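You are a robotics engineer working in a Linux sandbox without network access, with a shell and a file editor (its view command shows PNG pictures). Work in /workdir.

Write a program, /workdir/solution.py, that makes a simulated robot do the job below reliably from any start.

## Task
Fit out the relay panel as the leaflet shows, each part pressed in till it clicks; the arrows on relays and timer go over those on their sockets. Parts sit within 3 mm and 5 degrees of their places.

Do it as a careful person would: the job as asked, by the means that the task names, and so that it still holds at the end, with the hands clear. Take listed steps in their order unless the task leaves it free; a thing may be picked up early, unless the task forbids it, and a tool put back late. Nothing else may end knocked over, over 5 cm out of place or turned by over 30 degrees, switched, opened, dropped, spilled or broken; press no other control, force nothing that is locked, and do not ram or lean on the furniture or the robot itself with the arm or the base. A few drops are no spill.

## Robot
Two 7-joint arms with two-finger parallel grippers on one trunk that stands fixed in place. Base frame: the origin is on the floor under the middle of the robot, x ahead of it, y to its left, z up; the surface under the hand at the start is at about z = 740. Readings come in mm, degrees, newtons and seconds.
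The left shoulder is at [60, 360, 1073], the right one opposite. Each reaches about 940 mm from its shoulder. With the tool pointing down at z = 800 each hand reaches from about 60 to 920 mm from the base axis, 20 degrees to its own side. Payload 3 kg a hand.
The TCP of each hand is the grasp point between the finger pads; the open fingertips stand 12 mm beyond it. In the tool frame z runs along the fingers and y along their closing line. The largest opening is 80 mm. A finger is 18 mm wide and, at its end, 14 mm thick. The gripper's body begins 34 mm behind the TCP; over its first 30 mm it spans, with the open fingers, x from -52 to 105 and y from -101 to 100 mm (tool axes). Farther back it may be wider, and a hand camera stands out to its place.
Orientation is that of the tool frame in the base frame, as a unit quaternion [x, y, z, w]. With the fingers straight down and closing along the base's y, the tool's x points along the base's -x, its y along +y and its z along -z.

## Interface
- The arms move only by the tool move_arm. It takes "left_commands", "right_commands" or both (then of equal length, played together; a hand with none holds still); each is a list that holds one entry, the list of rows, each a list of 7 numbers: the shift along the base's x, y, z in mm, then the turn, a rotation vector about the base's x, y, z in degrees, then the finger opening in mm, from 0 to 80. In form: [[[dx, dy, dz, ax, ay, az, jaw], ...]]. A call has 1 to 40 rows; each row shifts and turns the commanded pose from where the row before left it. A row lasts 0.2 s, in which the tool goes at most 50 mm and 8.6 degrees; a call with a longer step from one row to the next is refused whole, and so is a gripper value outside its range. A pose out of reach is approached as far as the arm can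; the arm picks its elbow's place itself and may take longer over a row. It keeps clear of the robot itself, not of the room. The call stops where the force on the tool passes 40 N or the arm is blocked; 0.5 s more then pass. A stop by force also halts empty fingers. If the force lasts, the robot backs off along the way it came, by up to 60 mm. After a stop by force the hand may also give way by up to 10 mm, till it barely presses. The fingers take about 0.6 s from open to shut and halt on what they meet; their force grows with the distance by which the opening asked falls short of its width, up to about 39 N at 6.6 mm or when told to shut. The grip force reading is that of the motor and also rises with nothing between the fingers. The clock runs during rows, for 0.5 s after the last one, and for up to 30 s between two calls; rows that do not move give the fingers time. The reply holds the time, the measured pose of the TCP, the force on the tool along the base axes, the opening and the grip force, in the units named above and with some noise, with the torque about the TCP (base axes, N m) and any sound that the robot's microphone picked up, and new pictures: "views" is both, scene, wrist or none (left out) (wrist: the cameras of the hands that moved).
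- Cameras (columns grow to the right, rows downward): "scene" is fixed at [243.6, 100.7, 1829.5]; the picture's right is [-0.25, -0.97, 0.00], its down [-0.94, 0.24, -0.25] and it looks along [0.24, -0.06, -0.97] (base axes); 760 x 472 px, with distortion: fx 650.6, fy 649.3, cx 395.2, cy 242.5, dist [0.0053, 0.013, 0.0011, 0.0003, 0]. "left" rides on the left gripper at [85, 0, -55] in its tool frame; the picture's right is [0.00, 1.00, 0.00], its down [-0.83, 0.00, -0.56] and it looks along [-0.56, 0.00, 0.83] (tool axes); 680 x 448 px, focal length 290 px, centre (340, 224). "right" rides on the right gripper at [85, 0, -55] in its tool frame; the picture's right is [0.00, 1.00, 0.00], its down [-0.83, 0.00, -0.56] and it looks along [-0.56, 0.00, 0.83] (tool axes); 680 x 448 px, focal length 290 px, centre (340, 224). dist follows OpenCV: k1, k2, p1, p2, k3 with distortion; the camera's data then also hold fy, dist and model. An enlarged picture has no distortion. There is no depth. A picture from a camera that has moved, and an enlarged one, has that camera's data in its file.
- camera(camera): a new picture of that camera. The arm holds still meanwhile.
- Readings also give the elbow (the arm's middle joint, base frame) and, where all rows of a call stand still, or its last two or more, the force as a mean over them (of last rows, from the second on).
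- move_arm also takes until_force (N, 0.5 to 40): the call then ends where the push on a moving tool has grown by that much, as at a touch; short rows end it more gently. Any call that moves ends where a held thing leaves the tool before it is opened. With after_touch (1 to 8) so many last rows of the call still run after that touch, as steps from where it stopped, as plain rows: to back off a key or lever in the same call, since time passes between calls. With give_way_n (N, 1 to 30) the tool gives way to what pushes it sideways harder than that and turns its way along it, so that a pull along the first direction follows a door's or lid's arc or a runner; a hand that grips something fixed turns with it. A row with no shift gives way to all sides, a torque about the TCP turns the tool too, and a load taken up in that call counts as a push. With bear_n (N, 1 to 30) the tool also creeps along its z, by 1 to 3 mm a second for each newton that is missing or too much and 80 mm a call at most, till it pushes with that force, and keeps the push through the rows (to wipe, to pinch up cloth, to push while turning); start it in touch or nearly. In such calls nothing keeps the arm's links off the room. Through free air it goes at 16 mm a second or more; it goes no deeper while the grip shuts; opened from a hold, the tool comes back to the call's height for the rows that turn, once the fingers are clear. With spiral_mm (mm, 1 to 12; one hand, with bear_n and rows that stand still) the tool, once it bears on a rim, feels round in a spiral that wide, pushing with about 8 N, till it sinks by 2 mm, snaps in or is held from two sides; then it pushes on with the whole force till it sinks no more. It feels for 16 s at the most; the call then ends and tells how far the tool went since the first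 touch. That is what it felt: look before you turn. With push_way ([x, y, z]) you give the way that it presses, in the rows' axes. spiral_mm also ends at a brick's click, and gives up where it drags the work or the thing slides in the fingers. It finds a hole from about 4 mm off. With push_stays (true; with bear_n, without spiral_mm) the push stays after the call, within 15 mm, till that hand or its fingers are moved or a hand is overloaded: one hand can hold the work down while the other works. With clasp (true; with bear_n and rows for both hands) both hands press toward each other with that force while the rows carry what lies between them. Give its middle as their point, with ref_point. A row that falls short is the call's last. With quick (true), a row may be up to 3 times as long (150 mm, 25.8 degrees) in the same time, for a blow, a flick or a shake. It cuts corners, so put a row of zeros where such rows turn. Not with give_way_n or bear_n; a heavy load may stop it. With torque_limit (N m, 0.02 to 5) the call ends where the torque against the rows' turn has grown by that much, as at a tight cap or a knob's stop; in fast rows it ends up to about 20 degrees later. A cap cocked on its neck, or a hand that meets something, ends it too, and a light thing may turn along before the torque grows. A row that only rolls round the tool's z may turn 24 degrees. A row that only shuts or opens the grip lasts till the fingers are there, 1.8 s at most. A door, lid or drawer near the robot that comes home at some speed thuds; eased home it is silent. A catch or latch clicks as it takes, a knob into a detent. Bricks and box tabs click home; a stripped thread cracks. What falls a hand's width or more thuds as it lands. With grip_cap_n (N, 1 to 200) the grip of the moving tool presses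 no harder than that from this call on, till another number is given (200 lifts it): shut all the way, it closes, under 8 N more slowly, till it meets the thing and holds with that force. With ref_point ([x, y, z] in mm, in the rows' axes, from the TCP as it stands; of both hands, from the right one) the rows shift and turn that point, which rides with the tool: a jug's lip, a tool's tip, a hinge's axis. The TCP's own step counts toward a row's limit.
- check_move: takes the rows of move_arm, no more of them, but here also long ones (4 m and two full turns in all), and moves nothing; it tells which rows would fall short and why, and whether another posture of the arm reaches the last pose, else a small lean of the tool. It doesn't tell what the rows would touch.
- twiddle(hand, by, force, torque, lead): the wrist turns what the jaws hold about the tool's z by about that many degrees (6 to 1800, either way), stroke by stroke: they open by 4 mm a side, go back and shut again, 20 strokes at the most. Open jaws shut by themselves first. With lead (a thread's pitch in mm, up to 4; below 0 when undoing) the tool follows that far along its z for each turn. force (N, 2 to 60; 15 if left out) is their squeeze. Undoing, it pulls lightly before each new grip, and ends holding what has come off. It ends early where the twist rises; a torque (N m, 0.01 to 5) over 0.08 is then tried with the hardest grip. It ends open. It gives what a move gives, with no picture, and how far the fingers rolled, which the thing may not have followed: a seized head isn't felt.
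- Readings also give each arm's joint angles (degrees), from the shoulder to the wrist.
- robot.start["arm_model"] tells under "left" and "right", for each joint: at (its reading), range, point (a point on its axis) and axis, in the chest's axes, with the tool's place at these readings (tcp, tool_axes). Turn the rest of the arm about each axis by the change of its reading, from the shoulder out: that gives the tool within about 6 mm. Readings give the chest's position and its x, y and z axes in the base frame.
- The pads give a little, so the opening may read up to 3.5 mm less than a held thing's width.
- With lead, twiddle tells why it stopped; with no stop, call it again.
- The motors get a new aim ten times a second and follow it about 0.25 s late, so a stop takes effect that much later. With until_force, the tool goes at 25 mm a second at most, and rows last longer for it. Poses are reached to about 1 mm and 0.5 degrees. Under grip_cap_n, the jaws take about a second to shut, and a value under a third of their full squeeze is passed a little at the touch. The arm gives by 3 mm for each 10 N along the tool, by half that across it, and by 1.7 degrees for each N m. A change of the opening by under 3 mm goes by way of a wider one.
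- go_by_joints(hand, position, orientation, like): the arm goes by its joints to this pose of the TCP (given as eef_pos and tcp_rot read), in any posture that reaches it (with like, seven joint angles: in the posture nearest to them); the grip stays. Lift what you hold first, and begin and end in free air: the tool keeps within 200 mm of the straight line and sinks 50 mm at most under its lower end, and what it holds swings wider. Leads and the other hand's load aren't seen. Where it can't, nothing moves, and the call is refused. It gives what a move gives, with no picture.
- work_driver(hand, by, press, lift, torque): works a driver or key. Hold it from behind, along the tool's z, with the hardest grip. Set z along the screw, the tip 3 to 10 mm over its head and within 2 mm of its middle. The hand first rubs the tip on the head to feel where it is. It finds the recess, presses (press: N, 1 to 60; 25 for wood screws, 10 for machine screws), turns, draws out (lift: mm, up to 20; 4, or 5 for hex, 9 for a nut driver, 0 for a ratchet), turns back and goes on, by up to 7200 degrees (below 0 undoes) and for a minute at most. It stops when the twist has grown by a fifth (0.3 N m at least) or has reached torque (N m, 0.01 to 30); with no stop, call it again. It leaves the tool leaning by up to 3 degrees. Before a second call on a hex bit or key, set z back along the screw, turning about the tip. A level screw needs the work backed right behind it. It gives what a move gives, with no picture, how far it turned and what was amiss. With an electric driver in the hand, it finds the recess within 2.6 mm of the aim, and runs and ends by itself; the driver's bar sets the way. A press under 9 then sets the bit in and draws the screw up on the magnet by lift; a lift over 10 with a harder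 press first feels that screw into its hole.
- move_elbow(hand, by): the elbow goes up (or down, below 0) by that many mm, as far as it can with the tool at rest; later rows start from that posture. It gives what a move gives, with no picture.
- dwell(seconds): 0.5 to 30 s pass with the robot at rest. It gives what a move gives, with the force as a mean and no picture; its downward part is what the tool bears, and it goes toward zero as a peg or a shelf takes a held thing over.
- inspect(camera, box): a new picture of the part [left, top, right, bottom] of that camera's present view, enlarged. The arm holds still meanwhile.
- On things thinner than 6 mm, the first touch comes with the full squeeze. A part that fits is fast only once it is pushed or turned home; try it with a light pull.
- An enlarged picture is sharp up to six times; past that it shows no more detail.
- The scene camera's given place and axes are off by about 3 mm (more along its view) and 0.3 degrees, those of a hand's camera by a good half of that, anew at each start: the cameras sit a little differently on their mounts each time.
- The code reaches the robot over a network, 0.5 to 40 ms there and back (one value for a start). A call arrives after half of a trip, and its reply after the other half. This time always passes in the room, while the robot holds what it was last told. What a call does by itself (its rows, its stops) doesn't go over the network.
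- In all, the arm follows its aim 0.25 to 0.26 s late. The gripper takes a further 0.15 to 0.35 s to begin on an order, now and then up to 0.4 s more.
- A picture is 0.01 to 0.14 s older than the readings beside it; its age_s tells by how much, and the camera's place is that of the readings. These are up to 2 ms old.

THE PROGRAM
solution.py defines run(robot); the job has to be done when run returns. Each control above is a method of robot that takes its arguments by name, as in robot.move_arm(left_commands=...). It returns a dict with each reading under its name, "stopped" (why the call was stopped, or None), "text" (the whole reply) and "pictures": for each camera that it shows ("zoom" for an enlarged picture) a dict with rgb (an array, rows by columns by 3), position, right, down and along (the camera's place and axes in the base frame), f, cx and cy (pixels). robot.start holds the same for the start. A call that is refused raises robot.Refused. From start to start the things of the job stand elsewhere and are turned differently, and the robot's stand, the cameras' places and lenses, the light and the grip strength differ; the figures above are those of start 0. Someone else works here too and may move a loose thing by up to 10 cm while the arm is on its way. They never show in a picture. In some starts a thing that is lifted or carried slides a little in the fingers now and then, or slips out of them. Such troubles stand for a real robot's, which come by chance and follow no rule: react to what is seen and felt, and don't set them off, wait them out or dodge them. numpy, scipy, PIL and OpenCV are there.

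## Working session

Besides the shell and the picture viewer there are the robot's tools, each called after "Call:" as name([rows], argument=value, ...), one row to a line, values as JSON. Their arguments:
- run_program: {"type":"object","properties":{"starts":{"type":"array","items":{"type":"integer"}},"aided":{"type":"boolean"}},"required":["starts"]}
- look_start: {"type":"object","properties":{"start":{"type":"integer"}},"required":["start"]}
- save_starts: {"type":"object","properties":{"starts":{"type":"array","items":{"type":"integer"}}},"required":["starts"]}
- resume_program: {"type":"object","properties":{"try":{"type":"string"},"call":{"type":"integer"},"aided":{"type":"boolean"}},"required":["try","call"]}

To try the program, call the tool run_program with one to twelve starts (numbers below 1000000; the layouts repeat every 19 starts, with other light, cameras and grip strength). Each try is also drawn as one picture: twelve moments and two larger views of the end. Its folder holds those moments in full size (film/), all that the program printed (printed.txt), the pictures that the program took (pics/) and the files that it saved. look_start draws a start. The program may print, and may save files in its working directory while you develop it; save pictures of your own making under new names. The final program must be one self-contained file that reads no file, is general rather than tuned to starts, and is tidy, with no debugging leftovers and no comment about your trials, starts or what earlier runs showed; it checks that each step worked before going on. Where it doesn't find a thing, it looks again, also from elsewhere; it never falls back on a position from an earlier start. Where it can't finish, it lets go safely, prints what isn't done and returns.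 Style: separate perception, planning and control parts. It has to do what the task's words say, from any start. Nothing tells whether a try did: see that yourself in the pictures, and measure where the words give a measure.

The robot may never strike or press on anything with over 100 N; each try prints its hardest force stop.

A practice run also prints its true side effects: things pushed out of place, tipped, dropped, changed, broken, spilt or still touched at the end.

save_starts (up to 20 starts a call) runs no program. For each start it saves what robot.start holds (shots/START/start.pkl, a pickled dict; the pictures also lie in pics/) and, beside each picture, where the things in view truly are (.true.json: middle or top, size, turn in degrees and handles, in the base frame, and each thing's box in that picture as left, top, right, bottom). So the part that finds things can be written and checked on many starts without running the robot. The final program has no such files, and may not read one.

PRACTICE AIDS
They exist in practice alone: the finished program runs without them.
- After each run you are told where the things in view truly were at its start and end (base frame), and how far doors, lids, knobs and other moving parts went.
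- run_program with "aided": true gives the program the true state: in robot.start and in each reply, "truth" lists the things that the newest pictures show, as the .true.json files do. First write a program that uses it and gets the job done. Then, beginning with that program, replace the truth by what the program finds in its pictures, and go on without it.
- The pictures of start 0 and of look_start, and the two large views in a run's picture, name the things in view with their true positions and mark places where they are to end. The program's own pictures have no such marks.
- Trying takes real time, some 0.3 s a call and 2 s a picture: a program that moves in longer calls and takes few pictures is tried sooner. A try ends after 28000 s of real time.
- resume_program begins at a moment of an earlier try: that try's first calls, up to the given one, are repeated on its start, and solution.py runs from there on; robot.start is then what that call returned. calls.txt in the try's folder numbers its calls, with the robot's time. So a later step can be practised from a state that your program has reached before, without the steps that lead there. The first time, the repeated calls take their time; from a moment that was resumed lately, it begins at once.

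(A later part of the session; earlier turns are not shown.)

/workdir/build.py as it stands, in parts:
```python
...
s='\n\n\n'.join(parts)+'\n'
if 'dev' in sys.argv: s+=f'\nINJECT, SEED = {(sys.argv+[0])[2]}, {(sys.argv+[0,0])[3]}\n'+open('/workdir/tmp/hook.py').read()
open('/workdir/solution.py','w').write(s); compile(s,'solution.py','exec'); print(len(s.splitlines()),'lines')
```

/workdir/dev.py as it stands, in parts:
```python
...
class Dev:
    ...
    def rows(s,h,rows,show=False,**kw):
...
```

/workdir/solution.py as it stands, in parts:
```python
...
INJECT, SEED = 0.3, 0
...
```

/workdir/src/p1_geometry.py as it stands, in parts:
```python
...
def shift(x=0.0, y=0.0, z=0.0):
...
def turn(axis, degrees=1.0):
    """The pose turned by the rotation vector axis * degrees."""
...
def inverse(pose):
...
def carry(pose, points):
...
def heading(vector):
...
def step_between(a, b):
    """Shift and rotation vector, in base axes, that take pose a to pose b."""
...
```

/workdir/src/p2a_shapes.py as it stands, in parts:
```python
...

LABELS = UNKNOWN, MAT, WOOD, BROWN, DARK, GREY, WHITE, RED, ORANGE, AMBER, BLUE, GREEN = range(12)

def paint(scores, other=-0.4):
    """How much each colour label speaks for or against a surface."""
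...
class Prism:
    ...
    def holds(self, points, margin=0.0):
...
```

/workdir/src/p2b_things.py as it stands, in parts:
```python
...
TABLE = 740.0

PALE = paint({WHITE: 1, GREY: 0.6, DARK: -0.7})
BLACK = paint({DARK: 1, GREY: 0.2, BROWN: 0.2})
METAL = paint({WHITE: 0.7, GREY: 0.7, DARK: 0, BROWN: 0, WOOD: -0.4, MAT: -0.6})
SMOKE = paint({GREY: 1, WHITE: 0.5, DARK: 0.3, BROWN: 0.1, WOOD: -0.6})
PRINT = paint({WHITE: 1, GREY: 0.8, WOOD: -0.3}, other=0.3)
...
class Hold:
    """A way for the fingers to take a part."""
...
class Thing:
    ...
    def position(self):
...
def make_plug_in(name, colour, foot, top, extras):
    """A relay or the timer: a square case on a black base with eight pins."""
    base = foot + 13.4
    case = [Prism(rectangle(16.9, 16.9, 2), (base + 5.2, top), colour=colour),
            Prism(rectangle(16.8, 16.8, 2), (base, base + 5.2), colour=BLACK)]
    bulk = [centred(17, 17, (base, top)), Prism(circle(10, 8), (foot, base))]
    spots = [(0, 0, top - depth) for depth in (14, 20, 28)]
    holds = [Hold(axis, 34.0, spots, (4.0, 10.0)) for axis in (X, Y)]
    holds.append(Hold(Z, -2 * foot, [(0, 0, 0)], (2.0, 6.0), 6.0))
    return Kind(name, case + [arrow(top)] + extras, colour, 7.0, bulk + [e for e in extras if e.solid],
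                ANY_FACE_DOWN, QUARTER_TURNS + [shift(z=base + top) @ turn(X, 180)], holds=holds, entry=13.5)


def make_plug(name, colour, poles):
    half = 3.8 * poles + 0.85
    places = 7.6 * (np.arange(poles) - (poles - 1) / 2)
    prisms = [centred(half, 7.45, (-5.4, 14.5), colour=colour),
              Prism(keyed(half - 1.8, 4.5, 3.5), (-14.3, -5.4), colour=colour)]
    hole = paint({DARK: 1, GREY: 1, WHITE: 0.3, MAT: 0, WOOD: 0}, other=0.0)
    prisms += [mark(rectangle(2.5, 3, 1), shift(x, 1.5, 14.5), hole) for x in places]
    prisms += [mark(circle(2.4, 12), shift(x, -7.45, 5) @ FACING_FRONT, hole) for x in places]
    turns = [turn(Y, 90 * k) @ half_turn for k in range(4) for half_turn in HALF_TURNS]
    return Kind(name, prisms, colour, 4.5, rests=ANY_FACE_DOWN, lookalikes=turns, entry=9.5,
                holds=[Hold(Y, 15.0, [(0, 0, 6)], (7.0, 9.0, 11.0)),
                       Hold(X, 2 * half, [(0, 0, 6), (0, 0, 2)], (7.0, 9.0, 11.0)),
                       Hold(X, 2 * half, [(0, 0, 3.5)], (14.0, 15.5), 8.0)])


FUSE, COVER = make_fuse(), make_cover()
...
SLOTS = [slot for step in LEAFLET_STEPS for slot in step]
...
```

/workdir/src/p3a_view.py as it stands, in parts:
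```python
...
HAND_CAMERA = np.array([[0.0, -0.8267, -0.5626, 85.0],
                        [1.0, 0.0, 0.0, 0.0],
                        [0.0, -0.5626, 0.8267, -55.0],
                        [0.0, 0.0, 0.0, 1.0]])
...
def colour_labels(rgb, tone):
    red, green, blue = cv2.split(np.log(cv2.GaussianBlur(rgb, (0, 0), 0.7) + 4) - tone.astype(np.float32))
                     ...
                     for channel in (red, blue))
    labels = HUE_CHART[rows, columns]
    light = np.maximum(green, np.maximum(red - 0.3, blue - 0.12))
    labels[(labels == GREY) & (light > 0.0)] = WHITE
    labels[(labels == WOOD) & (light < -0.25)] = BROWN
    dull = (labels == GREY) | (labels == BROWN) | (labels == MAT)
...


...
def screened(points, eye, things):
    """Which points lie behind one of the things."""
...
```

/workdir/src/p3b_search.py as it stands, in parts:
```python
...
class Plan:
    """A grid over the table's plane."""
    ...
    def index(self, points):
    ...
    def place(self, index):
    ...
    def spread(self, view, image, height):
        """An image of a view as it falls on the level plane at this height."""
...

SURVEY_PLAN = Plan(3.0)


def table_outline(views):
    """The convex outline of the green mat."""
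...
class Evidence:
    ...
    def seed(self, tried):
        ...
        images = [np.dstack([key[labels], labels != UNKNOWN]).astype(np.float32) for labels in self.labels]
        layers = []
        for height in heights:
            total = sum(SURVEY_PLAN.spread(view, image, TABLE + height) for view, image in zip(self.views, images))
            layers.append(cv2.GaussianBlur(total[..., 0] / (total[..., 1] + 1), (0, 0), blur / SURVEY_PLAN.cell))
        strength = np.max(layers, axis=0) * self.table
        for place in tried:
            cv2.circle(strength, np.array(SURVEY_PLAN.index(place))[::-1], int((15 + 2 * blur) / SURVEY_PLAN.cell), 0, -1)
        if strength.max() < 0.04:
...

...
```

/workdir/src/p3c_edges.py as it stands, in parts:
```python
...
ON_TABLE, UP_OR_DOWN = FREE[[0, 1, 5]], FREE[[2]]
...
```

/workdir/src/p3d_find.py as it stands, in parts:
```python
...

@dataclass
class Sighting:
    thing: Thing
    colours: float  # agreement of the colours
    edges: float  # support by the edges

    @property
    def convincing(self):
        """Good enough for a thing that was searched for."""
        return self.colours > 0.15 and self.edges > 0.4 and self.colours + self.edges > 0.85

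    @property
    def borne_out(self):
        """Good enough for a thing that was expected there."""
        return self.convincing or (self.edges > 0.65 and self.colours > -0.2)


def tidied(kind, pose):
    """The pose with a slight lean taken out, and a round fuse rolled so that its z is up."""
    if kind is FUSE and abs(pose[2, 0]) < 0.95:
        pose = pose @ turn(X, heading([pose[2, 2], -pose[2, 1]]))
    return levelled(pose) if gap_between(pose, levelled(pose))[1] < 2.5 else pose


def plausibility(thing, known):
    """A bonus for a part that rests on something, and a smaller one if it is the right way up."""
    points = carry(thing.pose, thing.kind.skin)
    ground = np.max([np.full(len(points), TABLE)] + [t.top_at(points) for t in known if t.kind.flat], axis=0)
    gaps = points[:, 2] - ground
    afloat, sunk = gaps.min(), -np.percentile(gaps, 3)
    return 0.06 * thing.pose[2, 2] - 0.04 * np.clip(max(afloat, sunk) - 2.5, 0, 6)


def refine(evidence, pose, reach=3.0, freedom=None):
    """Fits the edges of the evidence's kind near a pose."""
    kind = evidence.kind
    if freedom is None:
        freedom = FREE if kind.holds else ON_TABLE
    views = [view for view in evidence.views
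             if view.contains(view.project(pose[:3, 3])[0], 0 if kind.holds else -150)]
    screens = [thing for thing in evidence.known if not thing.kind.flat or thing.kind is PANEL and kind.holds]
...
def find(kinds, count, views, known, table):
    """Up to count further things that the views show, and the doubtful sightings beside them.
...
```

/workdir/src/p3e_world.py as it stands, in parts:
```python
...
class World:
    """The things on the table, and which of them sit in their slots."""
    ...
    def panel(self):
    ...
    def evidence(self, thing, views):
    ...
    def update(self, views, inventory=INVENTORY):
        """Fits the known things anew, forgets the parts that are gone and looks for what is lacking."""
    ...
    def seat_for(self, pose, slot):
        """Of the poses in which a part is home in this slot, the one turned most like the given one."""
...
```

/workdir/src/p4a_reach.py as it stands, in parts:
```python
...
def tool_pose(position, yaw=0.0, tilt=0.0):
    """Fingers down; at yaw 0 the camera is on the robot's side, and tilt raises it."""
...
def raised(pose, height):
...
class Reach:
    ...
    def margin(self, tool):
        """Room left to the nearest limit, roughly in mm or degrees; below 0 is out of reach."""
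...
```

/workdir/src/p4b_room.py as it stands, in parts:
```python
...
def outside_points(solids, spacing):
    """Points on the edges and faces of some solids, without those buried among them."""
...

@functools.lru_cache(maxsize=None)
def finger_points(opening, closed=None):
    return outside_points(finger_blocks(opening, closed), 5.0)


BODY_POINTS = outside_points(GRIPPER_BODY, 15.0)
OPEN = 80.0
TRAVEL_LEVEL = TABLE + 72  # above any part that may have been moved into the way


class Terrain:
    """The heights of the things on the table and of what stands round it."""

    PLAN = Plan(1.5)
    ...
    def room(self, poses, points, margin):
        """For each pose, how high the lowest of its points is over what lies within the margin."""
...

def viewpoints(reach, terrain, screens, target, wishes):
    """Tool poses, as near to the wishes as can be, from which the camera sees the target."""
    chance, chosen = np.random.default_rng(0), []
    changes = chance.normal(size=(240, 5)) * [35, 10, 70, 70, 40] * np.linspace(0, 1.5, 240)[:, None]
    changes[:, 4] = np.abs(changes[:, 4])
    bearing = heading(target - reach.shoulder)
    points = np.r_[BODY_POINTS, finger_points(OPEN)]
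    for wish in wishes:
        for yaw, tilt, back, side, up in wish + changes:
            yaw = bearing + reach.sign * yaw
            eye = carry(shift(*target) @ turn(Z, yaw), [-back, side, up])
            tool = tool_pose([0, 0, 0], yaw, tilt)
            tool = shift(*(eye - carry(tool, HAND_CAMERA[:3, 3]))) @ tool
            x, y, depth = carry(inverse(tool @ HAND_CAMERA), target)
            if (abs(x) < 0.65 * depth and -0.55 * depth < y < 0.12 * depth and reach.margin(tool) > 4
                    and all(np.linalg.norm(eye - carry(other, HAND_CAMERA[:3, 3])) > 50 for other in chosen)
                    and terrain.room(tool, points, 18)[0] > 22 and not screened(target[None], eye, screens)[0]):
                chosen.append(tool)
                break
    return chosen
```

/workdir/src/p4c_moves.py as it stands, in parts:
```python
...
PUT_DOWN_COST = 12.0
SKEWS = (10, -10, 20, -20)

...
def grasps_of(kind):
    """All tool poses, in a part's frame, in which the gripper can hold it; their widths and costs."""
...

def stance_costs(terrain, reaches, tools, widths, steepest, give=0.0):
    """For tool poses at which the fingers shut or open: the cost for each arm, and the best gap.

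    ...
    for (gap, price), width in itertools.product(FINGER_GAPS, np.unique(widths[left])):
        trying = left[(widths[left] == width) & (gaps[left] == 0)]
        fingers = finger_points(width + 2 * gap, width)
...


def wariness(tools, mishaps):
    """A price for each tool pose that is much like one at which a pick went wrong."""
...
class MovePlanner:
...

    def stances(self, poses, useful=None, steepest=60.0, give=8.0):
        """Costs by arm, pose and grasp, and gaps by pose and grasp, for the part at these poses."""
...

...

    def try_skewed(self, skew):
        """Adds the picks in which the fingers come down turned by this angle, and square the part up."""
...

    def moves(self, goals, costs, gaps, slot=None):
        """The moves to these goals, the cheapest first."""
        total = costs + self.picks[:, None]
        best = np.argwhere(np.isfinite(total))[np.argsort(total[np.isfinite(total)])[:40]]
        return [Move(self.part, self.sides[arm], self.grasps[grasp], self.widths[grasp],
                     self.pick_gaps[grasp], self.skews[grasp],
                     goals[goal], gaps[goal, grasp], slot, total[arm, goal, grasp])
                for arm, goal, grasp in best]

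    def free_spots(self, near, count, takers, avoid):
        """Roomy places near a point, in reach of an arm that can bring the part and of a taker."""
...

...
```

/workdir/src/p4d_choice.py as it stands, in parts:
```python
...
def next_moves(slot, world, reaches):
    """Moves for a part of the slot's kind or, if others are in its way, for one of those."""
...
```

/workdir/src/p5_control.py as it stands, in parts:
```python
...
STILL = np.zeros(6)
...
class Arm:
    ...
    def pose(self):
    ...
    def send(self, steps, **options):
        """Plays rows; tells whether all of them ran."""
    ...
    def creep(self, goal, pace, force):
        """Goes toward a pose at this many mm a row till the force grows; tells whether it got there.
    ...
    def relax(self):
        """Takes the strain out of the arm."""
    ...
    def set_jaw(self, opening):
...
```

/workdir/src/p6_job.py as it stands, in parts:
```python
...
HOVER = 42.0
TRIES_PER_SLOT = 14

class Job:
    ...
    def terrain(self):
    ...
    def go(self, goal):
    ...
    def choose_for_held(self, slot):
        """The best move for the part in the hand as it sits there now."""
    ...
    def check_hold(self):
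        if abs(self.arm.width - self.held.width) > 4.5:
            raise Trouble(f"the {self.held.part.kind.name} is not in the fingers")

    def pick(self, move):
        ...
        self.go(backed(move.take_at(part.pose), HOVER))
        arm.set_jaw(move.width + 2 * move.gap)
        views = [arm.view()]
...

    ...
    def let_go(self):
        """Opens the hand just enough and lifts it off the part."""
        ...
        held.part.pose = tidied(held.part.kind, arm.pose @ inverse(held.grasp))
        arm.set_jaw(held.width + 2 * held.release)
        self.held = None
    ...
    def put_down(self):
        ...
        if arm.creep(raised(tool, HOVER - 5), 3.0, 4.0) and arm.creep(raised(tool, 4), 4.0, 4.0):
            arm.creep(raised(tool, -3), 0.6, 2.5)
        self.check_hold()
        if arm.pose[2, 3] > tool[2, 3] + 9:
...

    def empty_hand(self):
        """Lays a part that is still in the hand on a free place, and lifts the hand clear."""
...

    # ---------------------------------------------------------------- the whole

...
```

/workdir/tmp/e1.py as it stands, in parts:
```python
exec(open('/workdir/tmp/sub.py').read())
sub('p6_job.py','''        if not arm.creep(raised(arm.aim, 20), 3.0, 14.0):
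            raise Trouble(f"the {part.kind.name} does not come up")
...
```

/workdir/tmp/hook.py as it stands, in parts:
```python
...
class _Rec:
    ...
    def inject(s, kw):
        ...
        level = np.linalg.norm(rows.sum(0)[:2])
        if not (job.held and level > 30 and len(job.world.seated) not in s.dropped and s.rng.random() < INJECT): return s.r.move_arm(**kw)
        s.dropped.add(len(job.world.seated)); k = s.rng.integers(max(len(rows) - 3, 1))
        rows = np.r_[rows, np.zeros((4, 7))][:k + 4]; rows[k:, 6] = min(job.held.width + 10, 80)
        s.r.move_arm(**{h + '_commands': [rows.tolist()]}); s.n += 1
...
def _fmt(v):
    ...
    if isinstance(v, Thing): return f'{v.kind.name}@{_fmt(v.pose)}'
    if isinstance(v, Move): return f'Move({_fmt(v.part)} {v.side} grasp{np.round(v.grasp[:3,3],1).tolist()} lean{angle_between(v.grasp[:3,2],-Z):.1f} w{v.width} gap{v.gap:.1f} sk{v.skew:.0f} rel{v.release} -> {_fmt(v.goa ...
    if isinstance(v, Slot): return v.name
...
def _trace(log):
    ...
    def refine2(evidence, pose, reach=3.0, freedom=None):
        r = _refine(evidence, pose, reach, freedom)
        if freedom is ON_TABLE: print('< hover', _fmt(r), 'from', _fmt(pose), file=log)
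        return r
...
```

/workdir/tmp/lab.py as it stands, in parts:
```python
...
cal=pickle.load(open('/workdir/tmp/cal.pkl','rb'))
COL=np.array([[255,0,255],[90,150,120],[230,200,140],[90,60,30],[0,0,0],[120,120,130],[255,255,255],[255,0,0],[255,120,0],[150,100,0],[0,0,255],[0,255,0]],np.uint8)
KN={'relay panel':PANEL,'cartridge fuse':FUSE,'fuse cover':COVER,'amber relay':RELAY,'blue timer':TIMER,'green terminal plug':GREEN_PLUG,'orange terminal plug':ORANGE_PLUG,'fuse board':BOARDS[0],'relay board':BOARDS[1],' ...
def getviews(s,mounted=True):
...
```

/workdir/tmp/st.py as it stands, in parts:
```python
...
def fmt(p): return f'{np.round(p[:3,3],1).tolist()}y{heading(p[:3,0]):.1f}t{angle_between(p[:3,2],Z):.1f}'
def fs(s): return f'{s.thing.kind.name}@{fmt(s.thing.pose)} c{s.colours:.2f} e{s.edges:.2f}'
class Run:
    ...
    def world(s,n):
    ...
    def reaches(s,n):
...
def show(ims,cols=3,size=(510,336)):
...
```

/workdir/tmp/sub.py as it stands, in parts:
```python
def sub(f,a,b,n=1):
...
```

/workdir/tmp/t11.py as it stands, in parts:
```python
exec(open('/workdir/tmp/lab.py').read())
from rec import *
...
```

```bash
cd /workdir; ls tmp/*.py; cat tmp/t5.py | cut -c1-240; cat tmp/t9.py | cut -c1-240; cat tmp/t4.py | cut -c1-240 | head -30
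```

```text
tmp/ba.py
tmp/cal.py
tmp/cal2.py
tmp/col.py
tmp/ds.py
tmp/dump.py
tmp/dump2.py
tmp/e1.py
tmp/fitp.py
tmp/g1.py
tmp/geo.py
tmp/hook.py
tmp/kin.py
tmp/lab.py
tmp/mm.py
tmp/mod.py
tmp/mont.py
tmp/moved.py
tmp/pm.py
tmp/rec.py
tmp/st.py
tmp/sub.py
tmp/sw.py
tmp/t1.py
tmp/t10.py
tmp/t11.py
tmp/t12.py
tmp/t13.py
tmp/t14.py
tmp/t15.py
tmp/t2.py
tmp/t3.py
tmp/t4.py
tmp/t5.py
tmp/t6.py
tmp/t7.py
tmp/t8.py
tmp/t9.py
tmp/tex.py
tmp/tex2.py
tmp/v1.py
exec(open('/workdir/tmp/t2.py').read().split("if __name__")[0])
import os
def world(s):
    f=f'/workdir/tmp/w{s}.pkl'
    if not os.path.exists(f):
        S=getviews(s); table=table_outline([p['view'] for p in S if p['tag']=='survey']); out=[]
        for t in S[0]['things']:
            k=KN[t['name']]; P=tpose(t,None if k.holds else 740)
            if t['tilt'] and k.holds:
                P=examine(Evidence(k,[p['view'] for p in S if p['tag']=='close' and p['thing']['centre']==t['centre']],[],table),np.array(t['centre']),20).thing.pose
            out.append((t['name'],P))
        pickle.dump((table,out),open(f,'wb'))
    table,out=pickle.load(open(f,'rb')); return table,[Thing(KN[n],P) for n,P in out]
R={h:Reach(h,[0,0,1073]) for h in('left','right')}
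if __name__=='__main__':
  for s in map(int,sys.argv[1:]):
    table,things=world(s); panel=[t for t in things if t.kind is PANEL][0]; done=[]; out=[]; t0=time.time()
    for slot in SLOTS:
        for it in range(4):
            loose=[t for t in things if t.kind is slot.kind and t not in done]; best=None
            for det in(0,1,2):
                ms=[m for p in loose for m in itertools.islice(MovePlanner(p,[t for t in things if t is not p],table,R).toward(slot,panel,det),1)]
                if ms: best=min(ms,key=lambda m:m.cost); break
            if best is None: out.append(f'NONE:{slot.name}{[np.round(p.position[:2]).tolist() for p in loose]}'); p=loose[0]; p.pose=panel.pose@slot.seat; done.append(p); break
            try:
                T=Terrain([t for t in things if t is not best.part],table); a=best.part.pose@best.grasp; b=raised(best.goal@best.grasp,36)
                r=route(R[best.side],T,a,b,best.width,carry(inverse(best.grasp),best.part.kind.skin)); hh=max(p[2,3] for p in r)
            except Trouble: hh=9999
            nv=len(viewpoints(R[best.side],Terrain(things,table),[t for t in things if t is not best.part and not t.kind.flat],best.part.position,CLOSE_VIEWS))
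            out.append(f"{'' if best.slot else '>'}{best.side[0]}{best.cost:.0f}"+(f'h{hh-740:.0f}' if hh>950 else '')+(f'v{nv}' if nv<3 else '')); best.part.pose=best.goal
            if best.slot: done.append(best.part); break
    print(s,s%19,round(time.time()-t0),*out,flush=True)
exec(open('/workdir/tmp/t5.py').read().rsplit('if __name__',1)[0])
for s in map(int,sys.argv[1:]):
    W=World(); W.table,W.things=world(s); out=[]; t0=time.time(); R['right'].wall=W.table[:,1].min()
    for slot in SLOTS:
        for it in range(6):
            ms=next_moves(slot,W,R)
            if not ms:
                L=[p for p in W.loose() if p.kind is slot.kind]; out.append(f'NONE:{slot.name}{[np.round(p.position).tolist() for p in L]}'); L[0].pose=W.panel.pose@slot.seat; W.seated[slot]=L[0]; break
            b=ms[0]
            try:
                T=Terrain(W.apart_from(b.part),W.table); r=route(R[b.side],T,b.take_at(b.part.pose),raised(b.goal@b.grasp,42),b.width,carry(inverse(b.grasp),b.part.kind.skin)); hh=max(p[2,3] for p in r)
            except Trouble: hh=9999
            out.append(f"{'' if b.slot else '>' if b.part.kind is slot.kind else '['+b.part.kind.name+']'}{b.side[0]}{b.cost:.0f}"+(f'h{hh-740:.0f}' if hh>960 else '')); b.part.pose=b.goal
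            if b.slot: W.seated[slot]=b.part; break
        else: out.append('LOOP')
    print(s,s%19,round(time.time()-t0),*out,flush=True)
exec(open('/workdir/tmp/t2.py').read().split("if __name__")[0])
rng=np.random.default_rng(1); bad=[]
for s in map(int,sys.argv[2:]):
    S=getviews(s); table=table_outline([p['view'] for p in S if p['tag']=='survey']); g={}; out=[]; t0=time.time(); E=[]
    allt={tuple(t['centre']):Thing(KN[t['name']],tpose(t,None if KN[t['name']].holds else 740)) for t in S[0]['things'] if t['tilt']<15 or 'cart' in t['name']}
    for p in S:
        if p['tag']=='close': g.setdefault(tuple(p['thing']['centre']),[]).append(p)
    for c,ps in g.items():
        kind=KN[ps[0]['thing']['name']]; V=[p['view'] for p in ps]
        x=examine(Evidence(kind,V,[t for k,t in allt.items() if k!=c],table),np.array(c)+rng.normal(0,4,3),20); e=err(x.thing,S); E.append([x.colours,x.edges])
        if e[0]>2.8 or abs(e[1])>2 or abs(e[2])>2.5 or x.colours<.45 or x.edges<.7:
            out.append(f'{kind.name}[{e[0]:.1f},{e[1]:.0f},{e[2]:.0f};{x.colours:.2f},{x.edges:.2f}]'); bad+=[draw(v,[x.thing])[:,116:564] for v in V]
    print(s,round(time.time()-t0),np.round(np.mean(E,0),2),*out,flush=True)
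if bad: sheet(bad,6,f'tmp/{sys.argv[1]}.png',.6)
```

```bash
cd /workdir; cat > /tmp/e.py <<'E'
exec(open('/workdir/tmp/sub.py').read())
# the cover's tint
sub('p2a_shapes.py','BLUE, GREEN = range(12)','BLUE, GREEN, SMOKY = range(13)')
sub('p2b_things.py','PALE = paint({WHITE: 1, GREY: 0.6, DARK: -0.7})','PALE = paint({WHITE: 1, GREY: 0.6, SMOKY: 0, DARK: -0.7})')
sub('p2b_things.py','BLACK = paint({DARK: 1, GREY: 0.2, BROWN: 0.2})','BLACK = paint({DARK: 1, GREY: 0.2, SMOKY: 0, BROWN: 0.2})')
sub('p2b_things.py','METAL = paint({WHITE: 0.7, GREY: 0.7, DARK: 0,','METAL = paint({WHITE: 0.7, GREY: 0.7, SMOKY: 0, DARK: 0,')
sub('p2b_things.py','SMOKE = paint({GREY: 1, WHITE: 0.5, DARK: 0.3, BROWN: 0.1, WOOD: -0.6})','SMOKE = paint({SMOKY: 1, GREY: 0.7, WHITE: 0.3, DARK: 0.3, BROWN: 0.1, WOOD: -0.6, MAT: -0.7})')
sub('p2b_things.py','hole = paint({DARK: 1, GREY: 1, WHITE: 0.3,','hole = paint({DARK: 1, GREY: 1, SMOKY: 1, WHITE: 0.3,')
sub('p3a_view.py','''    labels[(labels == GREY) & (light > 0.0)] = WHITE
''','''    labels[(labels == GREY) & (blue - red > -0.125) & (light > -0.8) & (light < 0.15)] = SMOKY
    labels[(labels == GREY) & (light > 0.0)] = WHITE
''')
sub('p3b_search.py','''        layers = []
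        for height in heights:
            total = sum(SURVEY_PLAN.spread(view, image, TABLE + height) for view, image in zip(self.views, images))
''','''        layers = []
        for height in heights:
            total = np.zeros((*SURVEY_PLAN.shape, 2), np.float32)
            for view, image in zip(self.views, images):
                total += SURVEY_PLAN.spread(view, image, TABLE + height)
''')
sub('p3b_search.py','''        strength = np.max(layers, axis=0) * self.table
''','''        strength = np.max(layers, axis=0) * self.table
        strength[round((FARTHEST_PART - Plan.LOW[0]) / SURVEY_PLAN.cell):] *= not self.kind.holds
''')
sub('p3b_search.py','SURVEY_PLAN = Plan(3.0)\n','SURVEY_PLAN = Plan(3.0)\nFARTHEST_PART = 1000.0  # no hand could fetch one from beyond this x\n')
sub('p3d_find.py','return self.convincing or (self.edges > 0.65 and self.colours > -0.2)','return self.convincing or self.edges > 0.8 or (self.edges > 0.65 and self.colours > -0.2)')
# viewpoints
s=open('/workdir/src/p4b_room.py').read()
a=s.index('def viewpoints(')
s=s[:a]+'''def viewpoints(reach, terrain, screens, target, wishes):
    """Tool poses, as near to the wishes as can be, from which the camera sees the target."""
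    def candidates(wish):
        for yaw, tilt, back, side, up in wish + changes:
            yaw = bearing + reach.sign * yaw
            eye = carry(shift(*target) @ turn(Z, yaw), [-back, side, up])
            tool = tool_pose([0, 0, 0], yaw, tilt)
            tool = shift(*(eye - carry(tool, HAND_CAMERA[:3, 3]))) @ tool
            x, y, depth = carry(inverse(tool @ HAND_CAMERA), target)
            if (abs(x) < 0.65 * depth and -0.55 * depth < y < 0.12 * depth and reach.margin(tool) > 4
                    and all(np.linalg.norm(eye - carry(other, HAND_CAMERA[:3, 3])) > 50 for other in chosen)
                    and terrain.room(tool, points, 18)[0] > 22):
                yield tool, eye

    changes = np.random.default_rng(0).normal(size=(240, 5)) * [35, 10, 70, 70, 40]
    changes *= np.linspace(0, 1.5, len(changes))[:, None]
    changes[:, 4] = np.abs(changes[:, 4])
    bearing = heading(target - reach.shoulder)
    points, chosen = np.r_[BODY_POINTS, finger_points(OPEN)], []
    for wish in wishes:
        clear = (tool for tool, eye in candidates(wish) if not screened(target[None] + 5 * Z, eye, screens)[0])
        chosen += itertools.islice(itertools.chain(clear, (tool for tool, _ in candidates(wish))), 1)
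    return chosen
'''
open('/workdir/src/p4b_room.py','w').write(s)
# skewed picks
sub('p2b_things.py','''    holds.append(Hold(Z,''','''    holds += [Hold(axis, 34.0, spots[1:], (16.0, 20.0), 6.0) for axis in (X, Y)]
    holds.append(Hold(Z,''')
sub('p4c_moves.py','SKEWS = (10, -10, 20, -20)','SKEWS = [(x, 0, z) for x in (0, 11, -11, 22, -22) for z in (0, 11, -11, 22, -22) if x or z]')
sub('p4c_moves.py','''def stance_costs(''','''@functools.lru_cache(maxsize=None)
def skewed_grasps(kind, skew):
    """For the grasps turned by a rotation vector: the step to there, and the width between the fingers."""
    steps, widths, points = [], [], outside_points(kind.bulk, 4.0)
    for grasp, width in zip(*grasps_of(kind)[:2]):
        x, y, z = carry(inverse(grasp @ turn(skew)), points).T
        between = np.r_[y[(np.abs(x) < 11) & (z < 13)], 0]
        steps.append(turn(skew) @ shift(y=(between.min() + between.max()) / 2))
        widths.append(2 * np.ceil(max(np.ptp(between), width) / 2) if z[np.abs(x) < 30].min() > -33 else OPEN)
    return np.array(steps), np.array(widths)


def stance_costs(''')
sub('p4c_moves.py',' & (gaps[left] == 0)]',' & (gaps[left] == 0) & (width + 2 * gap <= OPEN)]')
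s=open('/workdir/src/p4c_moves.py').read()
a,b=s.index('@dataclass\nclass Move:'),s.index('    def stances(')
s=s[:a]+'''@dataclass
class Move:
    """A part taken by one hand and brought to its seat or to a free place."""

    part: Thing
    side: str
    grasp: np.ndarray
    width: float
    skew: np.ndarray  # from the grasp to where the fingers shut; they square the part up as they do
    slack: float  # how much wider than its width the part is till then
    gap: float  # room on each side as the fingers come down
    goal: np.ndarray
    release: float  # the same as they let go
    slot: Slot
    cost: float

    def take_at(self, pose):
        """The tool pose at which the fingers shut on the part at this pose."""
        return pose @ self.grasp @ self.skew


class MovePlanner:
    """Finds the cheapest moves for one part; held is the move that has it in the hand already."""

    def __init__(self, part, others, world, reaches, held=None):
        self.part, self.held = part, held
        self.sides, self.reaches = list(reaches), list(reaches.values())
        self.terrain = Terrain(others, world.table)
        self.grasps, self.widths, self.costs = grasps_of(part.kind)
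        if held:
            self.grasps, self.widths = np.r_[[held.grasp], self.grasps], np.r_[held.width, self.widths]
            self.costs = np.r_[0.0, self.costs]
        count = len(self.grasps)
        self.picks = np.full((len(reaches), count), np.inf)  # the cost of taking it, by arm and grasp
        self.skews, self.slacks, self.gaps = np.tile(np.eye(4), (count, 1, 1)), np.zeros(count), np.zeros(count)
        if held:
            self.picks[self.sides.index(held.side), 0], self.slacks[0] = 0.0, held.slack
        else:
            self.add_picks(self.skews.copy(), self.widths, 0.0, world.mishaps)
            for skew in SKEWS if self.picks.min() > PUT_DOWN_COST else ():
                self.add_picks(*skewed_grasps(part.kind, skew), 3 + np.abs(skew).sum() / 3, world.mishaps)
        self.takeable = np.isfinite(self.picks).any(axis=1)

    def add_picks(self, skews, widths, price, mishaps):
        """Notes for each grasp how the part can be taken with it, if this way is cheaper than before."""
        tools = self.part.pose @ self.grasps @ skews
        costs, gaps = stance_costs(self.terrain, self.reaches, tools, widths, 60.0)
        costs += self.costs + price + wariness(tools, mishaps)
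        better = costs.min(axis=0) < self.picks.min(axis=0)
        self.picks[:, better], self.skews[better] = costs[:, better], skews[better]
        self.slacks[better], self.gaps[better] = (widths - self.widths)[better], gaps[better]

'''+s[b:]
a,b=s.index('    def try_skewed('),s.index('    def free_spots(')
s=s[:a]+'''    def moves(self, goals, costs, gaps, slot=None):
        """The moves to these goals, the cheapest first."""
        total = costs + self.picks[:, None]
        best = np.argwhere(np.isfinite(total))[np.argsort(total[np.isfinite(total)])[:40]]
        return [Move(self.part, self.sides[arm], self.grasps[k], self.widths[k], self.skews[k], self.slacks[k],
                     self.gaps[k], goals[goal], gaps[goal, k], slot, total[arm, goal, k])
                for arm, goal, k in best]

'''+s[b:]
open('/workdir/src/p4c_moves.py','w').write(s)
sub('p6_job.py','if abs(self.arm.width - self.held.width) > 4.5:','if not -4.5 < self.arm.width - self.held.width < 4.5 + self.held.slack:')
sub('p6_job.py','arm.set_jaw(move.width + 2 * move.gap)','arm.set_jaw(move.width + move.slack + 2 * move.gap)')
sub('p6_job.py','arm.set_jaw(held.width + 2 * held.release)','arm.set_jaw(max(held.width, arm.width) + 2 * held.release)')
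sub('p6_job.py','''            arm.creep(raised(tool, -3), 0.6, 2.5)
''','''            if arm.creep(raised(tool, -3), 0.6, 2.5):
                arm.creep(raised(tool, -25), 1.0, 2.5)
''')
s=open('/workdir/src/p6_job.py').read()
a,b=s.index('    def empty_hand('),s.index('    # ---------------------------------------------------------------- the whole')
s=s[:a]+'''    def lay_aside(self):
        """Puts the held part on a free place or, failing that, down where it is."""
        arm = self.arm
        try:
            self.held.slot = None
            self.held = self.choose_for_held(None)
            self.go(raised(self.held.goal @ self.held.grasp, HOVER))
            self.put_down()
        except Trouble:
            if self.held and arm.width > 5:
                arm.creep(raised(arm.aim, TABLE - arm.aim[2, 3]), 2.0, 3.0)
                self.let_go()

    def empty_hand(self):
        """Gets rid of a part that is still in the hand, and lifts the hand clear."""
        arm = self.arm
        arm.send([STILL] * 3)
        if self.held and arm.width > 5:
            arm.relax()
            if arm.creep(raised(arm.aim, 12), 1.0, 5.0):
                self.lay_aside()
            else:
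                self.let_go()
        if self.held:
            self.held, self.scene_of_work = None, arm.pose[:3, 3]
        if arm.pose[2, 3] < TABLE + 130:
            arm.creep(raised(arm.aim, TABLE + 130 - arm.aim[2, 3]), 5.0, 10.0)

'''+s[b:]
open('/workdir/src/p6_job.py','w').write(s)
sub('p6_job.py','TRIES_PER_SLOT = 14','TRIES_PER_SLOT = 18')
sub('/workdir/tmp/hook.py','sk{v.skew:.0f}','sk{np.round(step_between(np.eye(4),v.skew)[[3,5]]).astype(int).tolist() if v.slack else 0}')
sub('/workdir/tmp/hook.py',"        if freedom is ON_TABLE:","        if freedom is UP_OR_DOWN: print('< glance', _fmt(r), file=log)\n        if freedom is ON_TABLE:")
sub('/workdir/tmp/hook.py','''        if not (job.held and level > 30 and len(job.world.seated) not in s.dropped and s.rng.random() < INJECT): return s.r.move_arm(**kw)
        s.dropped.add(len(job.world.seated)); k = s.rng.integers(max(len(rows) - 3, 1))
''','''        if not (job.held and level > 30 and len(job.world.seated) not in s.dropped and s.rng.random() < abs(INJECT)): return s.r.move_arm(**kw)
        k = s.rng.integers(max(len(rows) - 3, 1))
        if INJECT < 0:
            at = carry(inverse(job.world.panel.pose), job.arm.aim[:3, 3] + np.cumsum(rows[:, :3], 0)); over = np.flatnonzero((np.abs(at[:, 0]) < 135) & (np.abs(at[:, 1]) < 65))
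            if not len(over): return s.r.move_arm(**kw)
            k = max(s.rng.choice(over[:max(1, len(over) - 1)]) - s.rng.integers(1, 3), 0)
        s.dropped.add(len(job.world.seated))
''')
sub('/workdir/tmp/lab.py',',[0,255,0]]',',[0,255,0],[100,140,255]]')
E
python3 /tmp/e.py && python3 build.py dev -0.7; cat > /tmp/a.py <<'E'
exec(open('/workdir/tmp/st.py').read())
r=Run('017_start11'); w=r.world(612); R=r.reaches(612); t0=time.time()
ms=next_moves(SLOTS[6],w,R); print(time.time()-t0,len(ms))
for m in ms[:3]: print(fmt(m.part.pose),m.side,m.width,m.slack,m.gap,step_between(np.eye(4),m.skew).round(1),fmt(m.take_at(m.part.pose)),fmt(m.goal),m.cost)
r=Run('017_start4'); w=r.world(460); part=w.things[-1]; v=r.view(460)
ev=w.evidence(part,[v]); g=refine(ev,w.seat_for(part.pose,SLOTS[3]),4.0,UP_OR_DOWN); print(fs(g))
V=[r.view(n) for n in (469,473,476,480)]; w.things.remove(part); print([[fs(s) for s in l] for l in find([COVER],1,V,w.things,w.table)])
show([COL[ev.labels[0]],COL[V[0].labels],COL[V[1].labels]])
E
OMP_NUM_THREADS=1 python3 /tmp/a.py; cat tmp/t3.py | cut -c1-250 | head -30;  cat tmp/t8.py | cut -c1-250 | head -20
```

```text
2329 lines
19.522125720977783 27
[637.7, -137.2, 783.0]y76.6t110.8 right 62.8 7.200000000000003 5.0 [  0.   -0.5   0.2 -22.    0.    0. ] [637.2, -135.6, 788.6]y-166.9t178.2 [798.0, -234.0, 757.0]y15.0t90.0 49.82045606383112
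[637.7, -137.2, 783.0]y76.6t110.8 right 62.8 7.200000000000003 5.0 [  0.   -0.5   0.2 -22.    0.    0. ] [637.2, -135.6, 788.6]y-166.9t178.2 [807.0, -297.0, 757.0]y-105.0t90.0 51.0745674450195
[637.7, -137.2, 783.0]y76.6t110.8 right 62.8 7.200000000000003 5.0 [  0.   -0.5   0.2 -22.    0.    0. ] [637.2, -135.6, 788.6]y-166.9t178.2 [807.0, -297.0, 757.0]y15.0t90.0 51.618580149004686
fuse cover@[503.1, 53.2, 778.2]y-84.7t0.0 c0.56 e0.86
[['fuse cover@[503.1, 53.1, 777.7]y-84.9t0.0 c0.76 e0.83'], []]
exec(open('/workdir/tmp/t2.py').read().split("if __name__")[0])
ims=[]
for s in (14,24,27,10,16,18):
    S=getviews(s); V=[p['view'] for p in S if p['tag']=='survey']; del S[1:]
    table=table_outline(V); known=[Thing(KN[t['name']],tpose(t,None if KN[t['name']].holds else 740)) for t in S[0]['things'] if KN[t['name']] in(LEAFLET,PANEL,*BOARDS)]
    ev=Evidence(RELAY,V,known,table); good=[]
    for seed in itertools.islice(ev.seeds(),5):
        x=examine(ev,seed); e=err(x.thing,S); print(s,seed,np.round(x.thing.position),round(x.colours,2),round(x.edges,2),np.round(e))
        if x.colours>.3 and x.edges>.35: ev.explain(x.thing); good.append(x.thing.position)
    for t in S[0]['things']:
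        if t['name']=='amber relay' and min(np.linalg.norm(g-t['centre']) for g in good)>8:
            print('  miss',t['centre'],t['tilt'])
            vs=sorted([(v.project(np.array(t['centre']))[1],k) for k,v in enumerate(V) if v.contains(v.project(np.array(t['centre']))[0],20)])[:3]
            for _,k in vs:
                u=V[k].project(np.array(t['centre']))[0]
                ims+=[cv2.resize(cv2.getRectSubPix(i,(90,90),tuple(u)),(225,225),interpolation=0) for i in(V[k].rgb,COL[V[k].labels])]
sheet(ims,6)
exec(open('/workdir/tmp/t5.py').read().rsplit('if __name__',1)[0])
for s,xy in [(3,(563,175)),(14,(743,60))]:
    table,things=world(s); P=[t for t in things if t.kind is PANEL][0]
    F=sorted([t for t in things if t.kind is FUSE],key=lambda t:-np.linalg.norm(t.position[:2]-xy)); 
    for j in range(2): F[j].pose=P.pose@SLOTS[j].seat
    mp=MovePlanner(F[2],[t for t in things if t is not F[2]],table,R)
    print(s,'takeable',mp.takeable, F[2].pose.round(2), np.isfinite(mp.picks).sum(1))
    seat=P.pose@SLOTS[2].seat
    c,g=mp.stances([seat],24.0); print(np.isfinite(c).sum(axis=(1,2)))
    for d in range(3): print(len(mp.toward(SLOTS[2],P,d)))
    for i in np.flatnonzero(np.isfinite(mp.picks).any(0))[:6]: print(mp.grasps[i][:3,3].round(1),mp.widths[i],mp.pick_gaps[i],mp.picks[:,i])
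```

View /workdir/tmp/m.png

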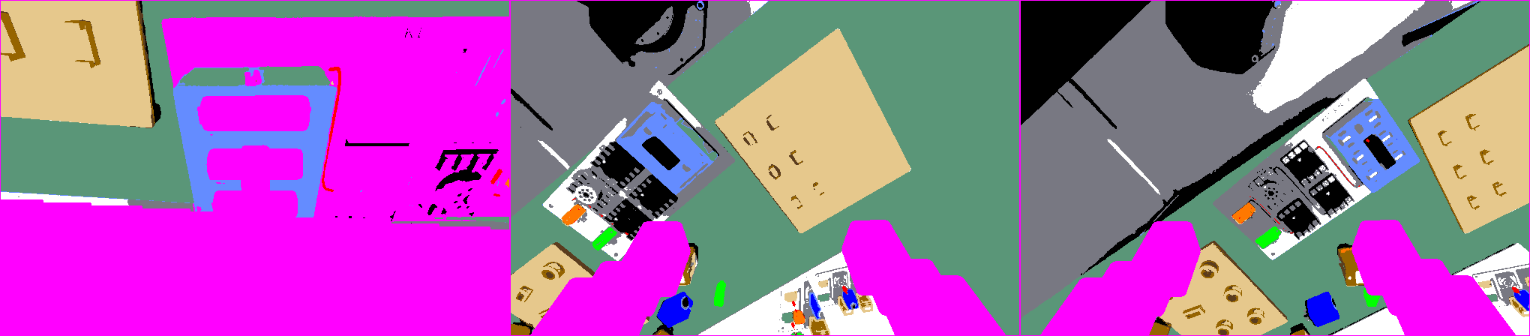

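```bash
cd /workdir; cat > tmp/t16.py <<'E'
exec(open('/workdir/tmp/t2.py').read().split("if __name__")[0])
for s in map(int,sys.argv[1:]):
    S=getviews(s,False); V=[p['view'] for p in S if p['tag']=='survey']; T=S[0]['things']; del S[1:]
    W=World(); W.table=table_outline(V); t0=time.time(); W.update(V); out=[]
    for t in T:
        k=KN[t['name']]; c=[x for x in W.things if x.kind is k]; d=min([np.linalg.norm(x.position[:2]-t['centre'][:2]) for x in c]+[999])
        if d>12: out.append(f"{k.name}:{d:.0f}")
    print(s,len(V),len(W.things),len(W.doubts),round(time.time()-t0),*out,end=' | ',flush=True)
E
OMP_NUM_THREADS=1 python3 tmp/t16.py 0 20 21 3 23 24 25 26 27 > /tmp/o1 2>&1 & OMP_NUM_THREADS=1 python3 tmp/t16.py 9 10 11 12 13 14 15 16 17 18 >/tmp/o2 2>&1; wait; cat /tmp/o1 /tmp/o2
```

```text
0 8 14 0 27 | 20 8 14 0 25 | 21 8 14 0 30 | 3 8 14 0 26 | 23 8 14 0 31 | 24 8 14 0 30 | 25 8 14 0 38 | 26 8 14 0 32 | 27 8 14 0 36 | 9 8 14 0 27 | 10 8 14 0 31 | 11 8 14 0 31 | 12 8 14 0 24 | 13 8 14 0 28 | 14 8 14 0 36 | 15 8 14 0 29 | 16 8 14 0 30 | 17 8 14 0 36 | 18 8 14 0 44 | 
```

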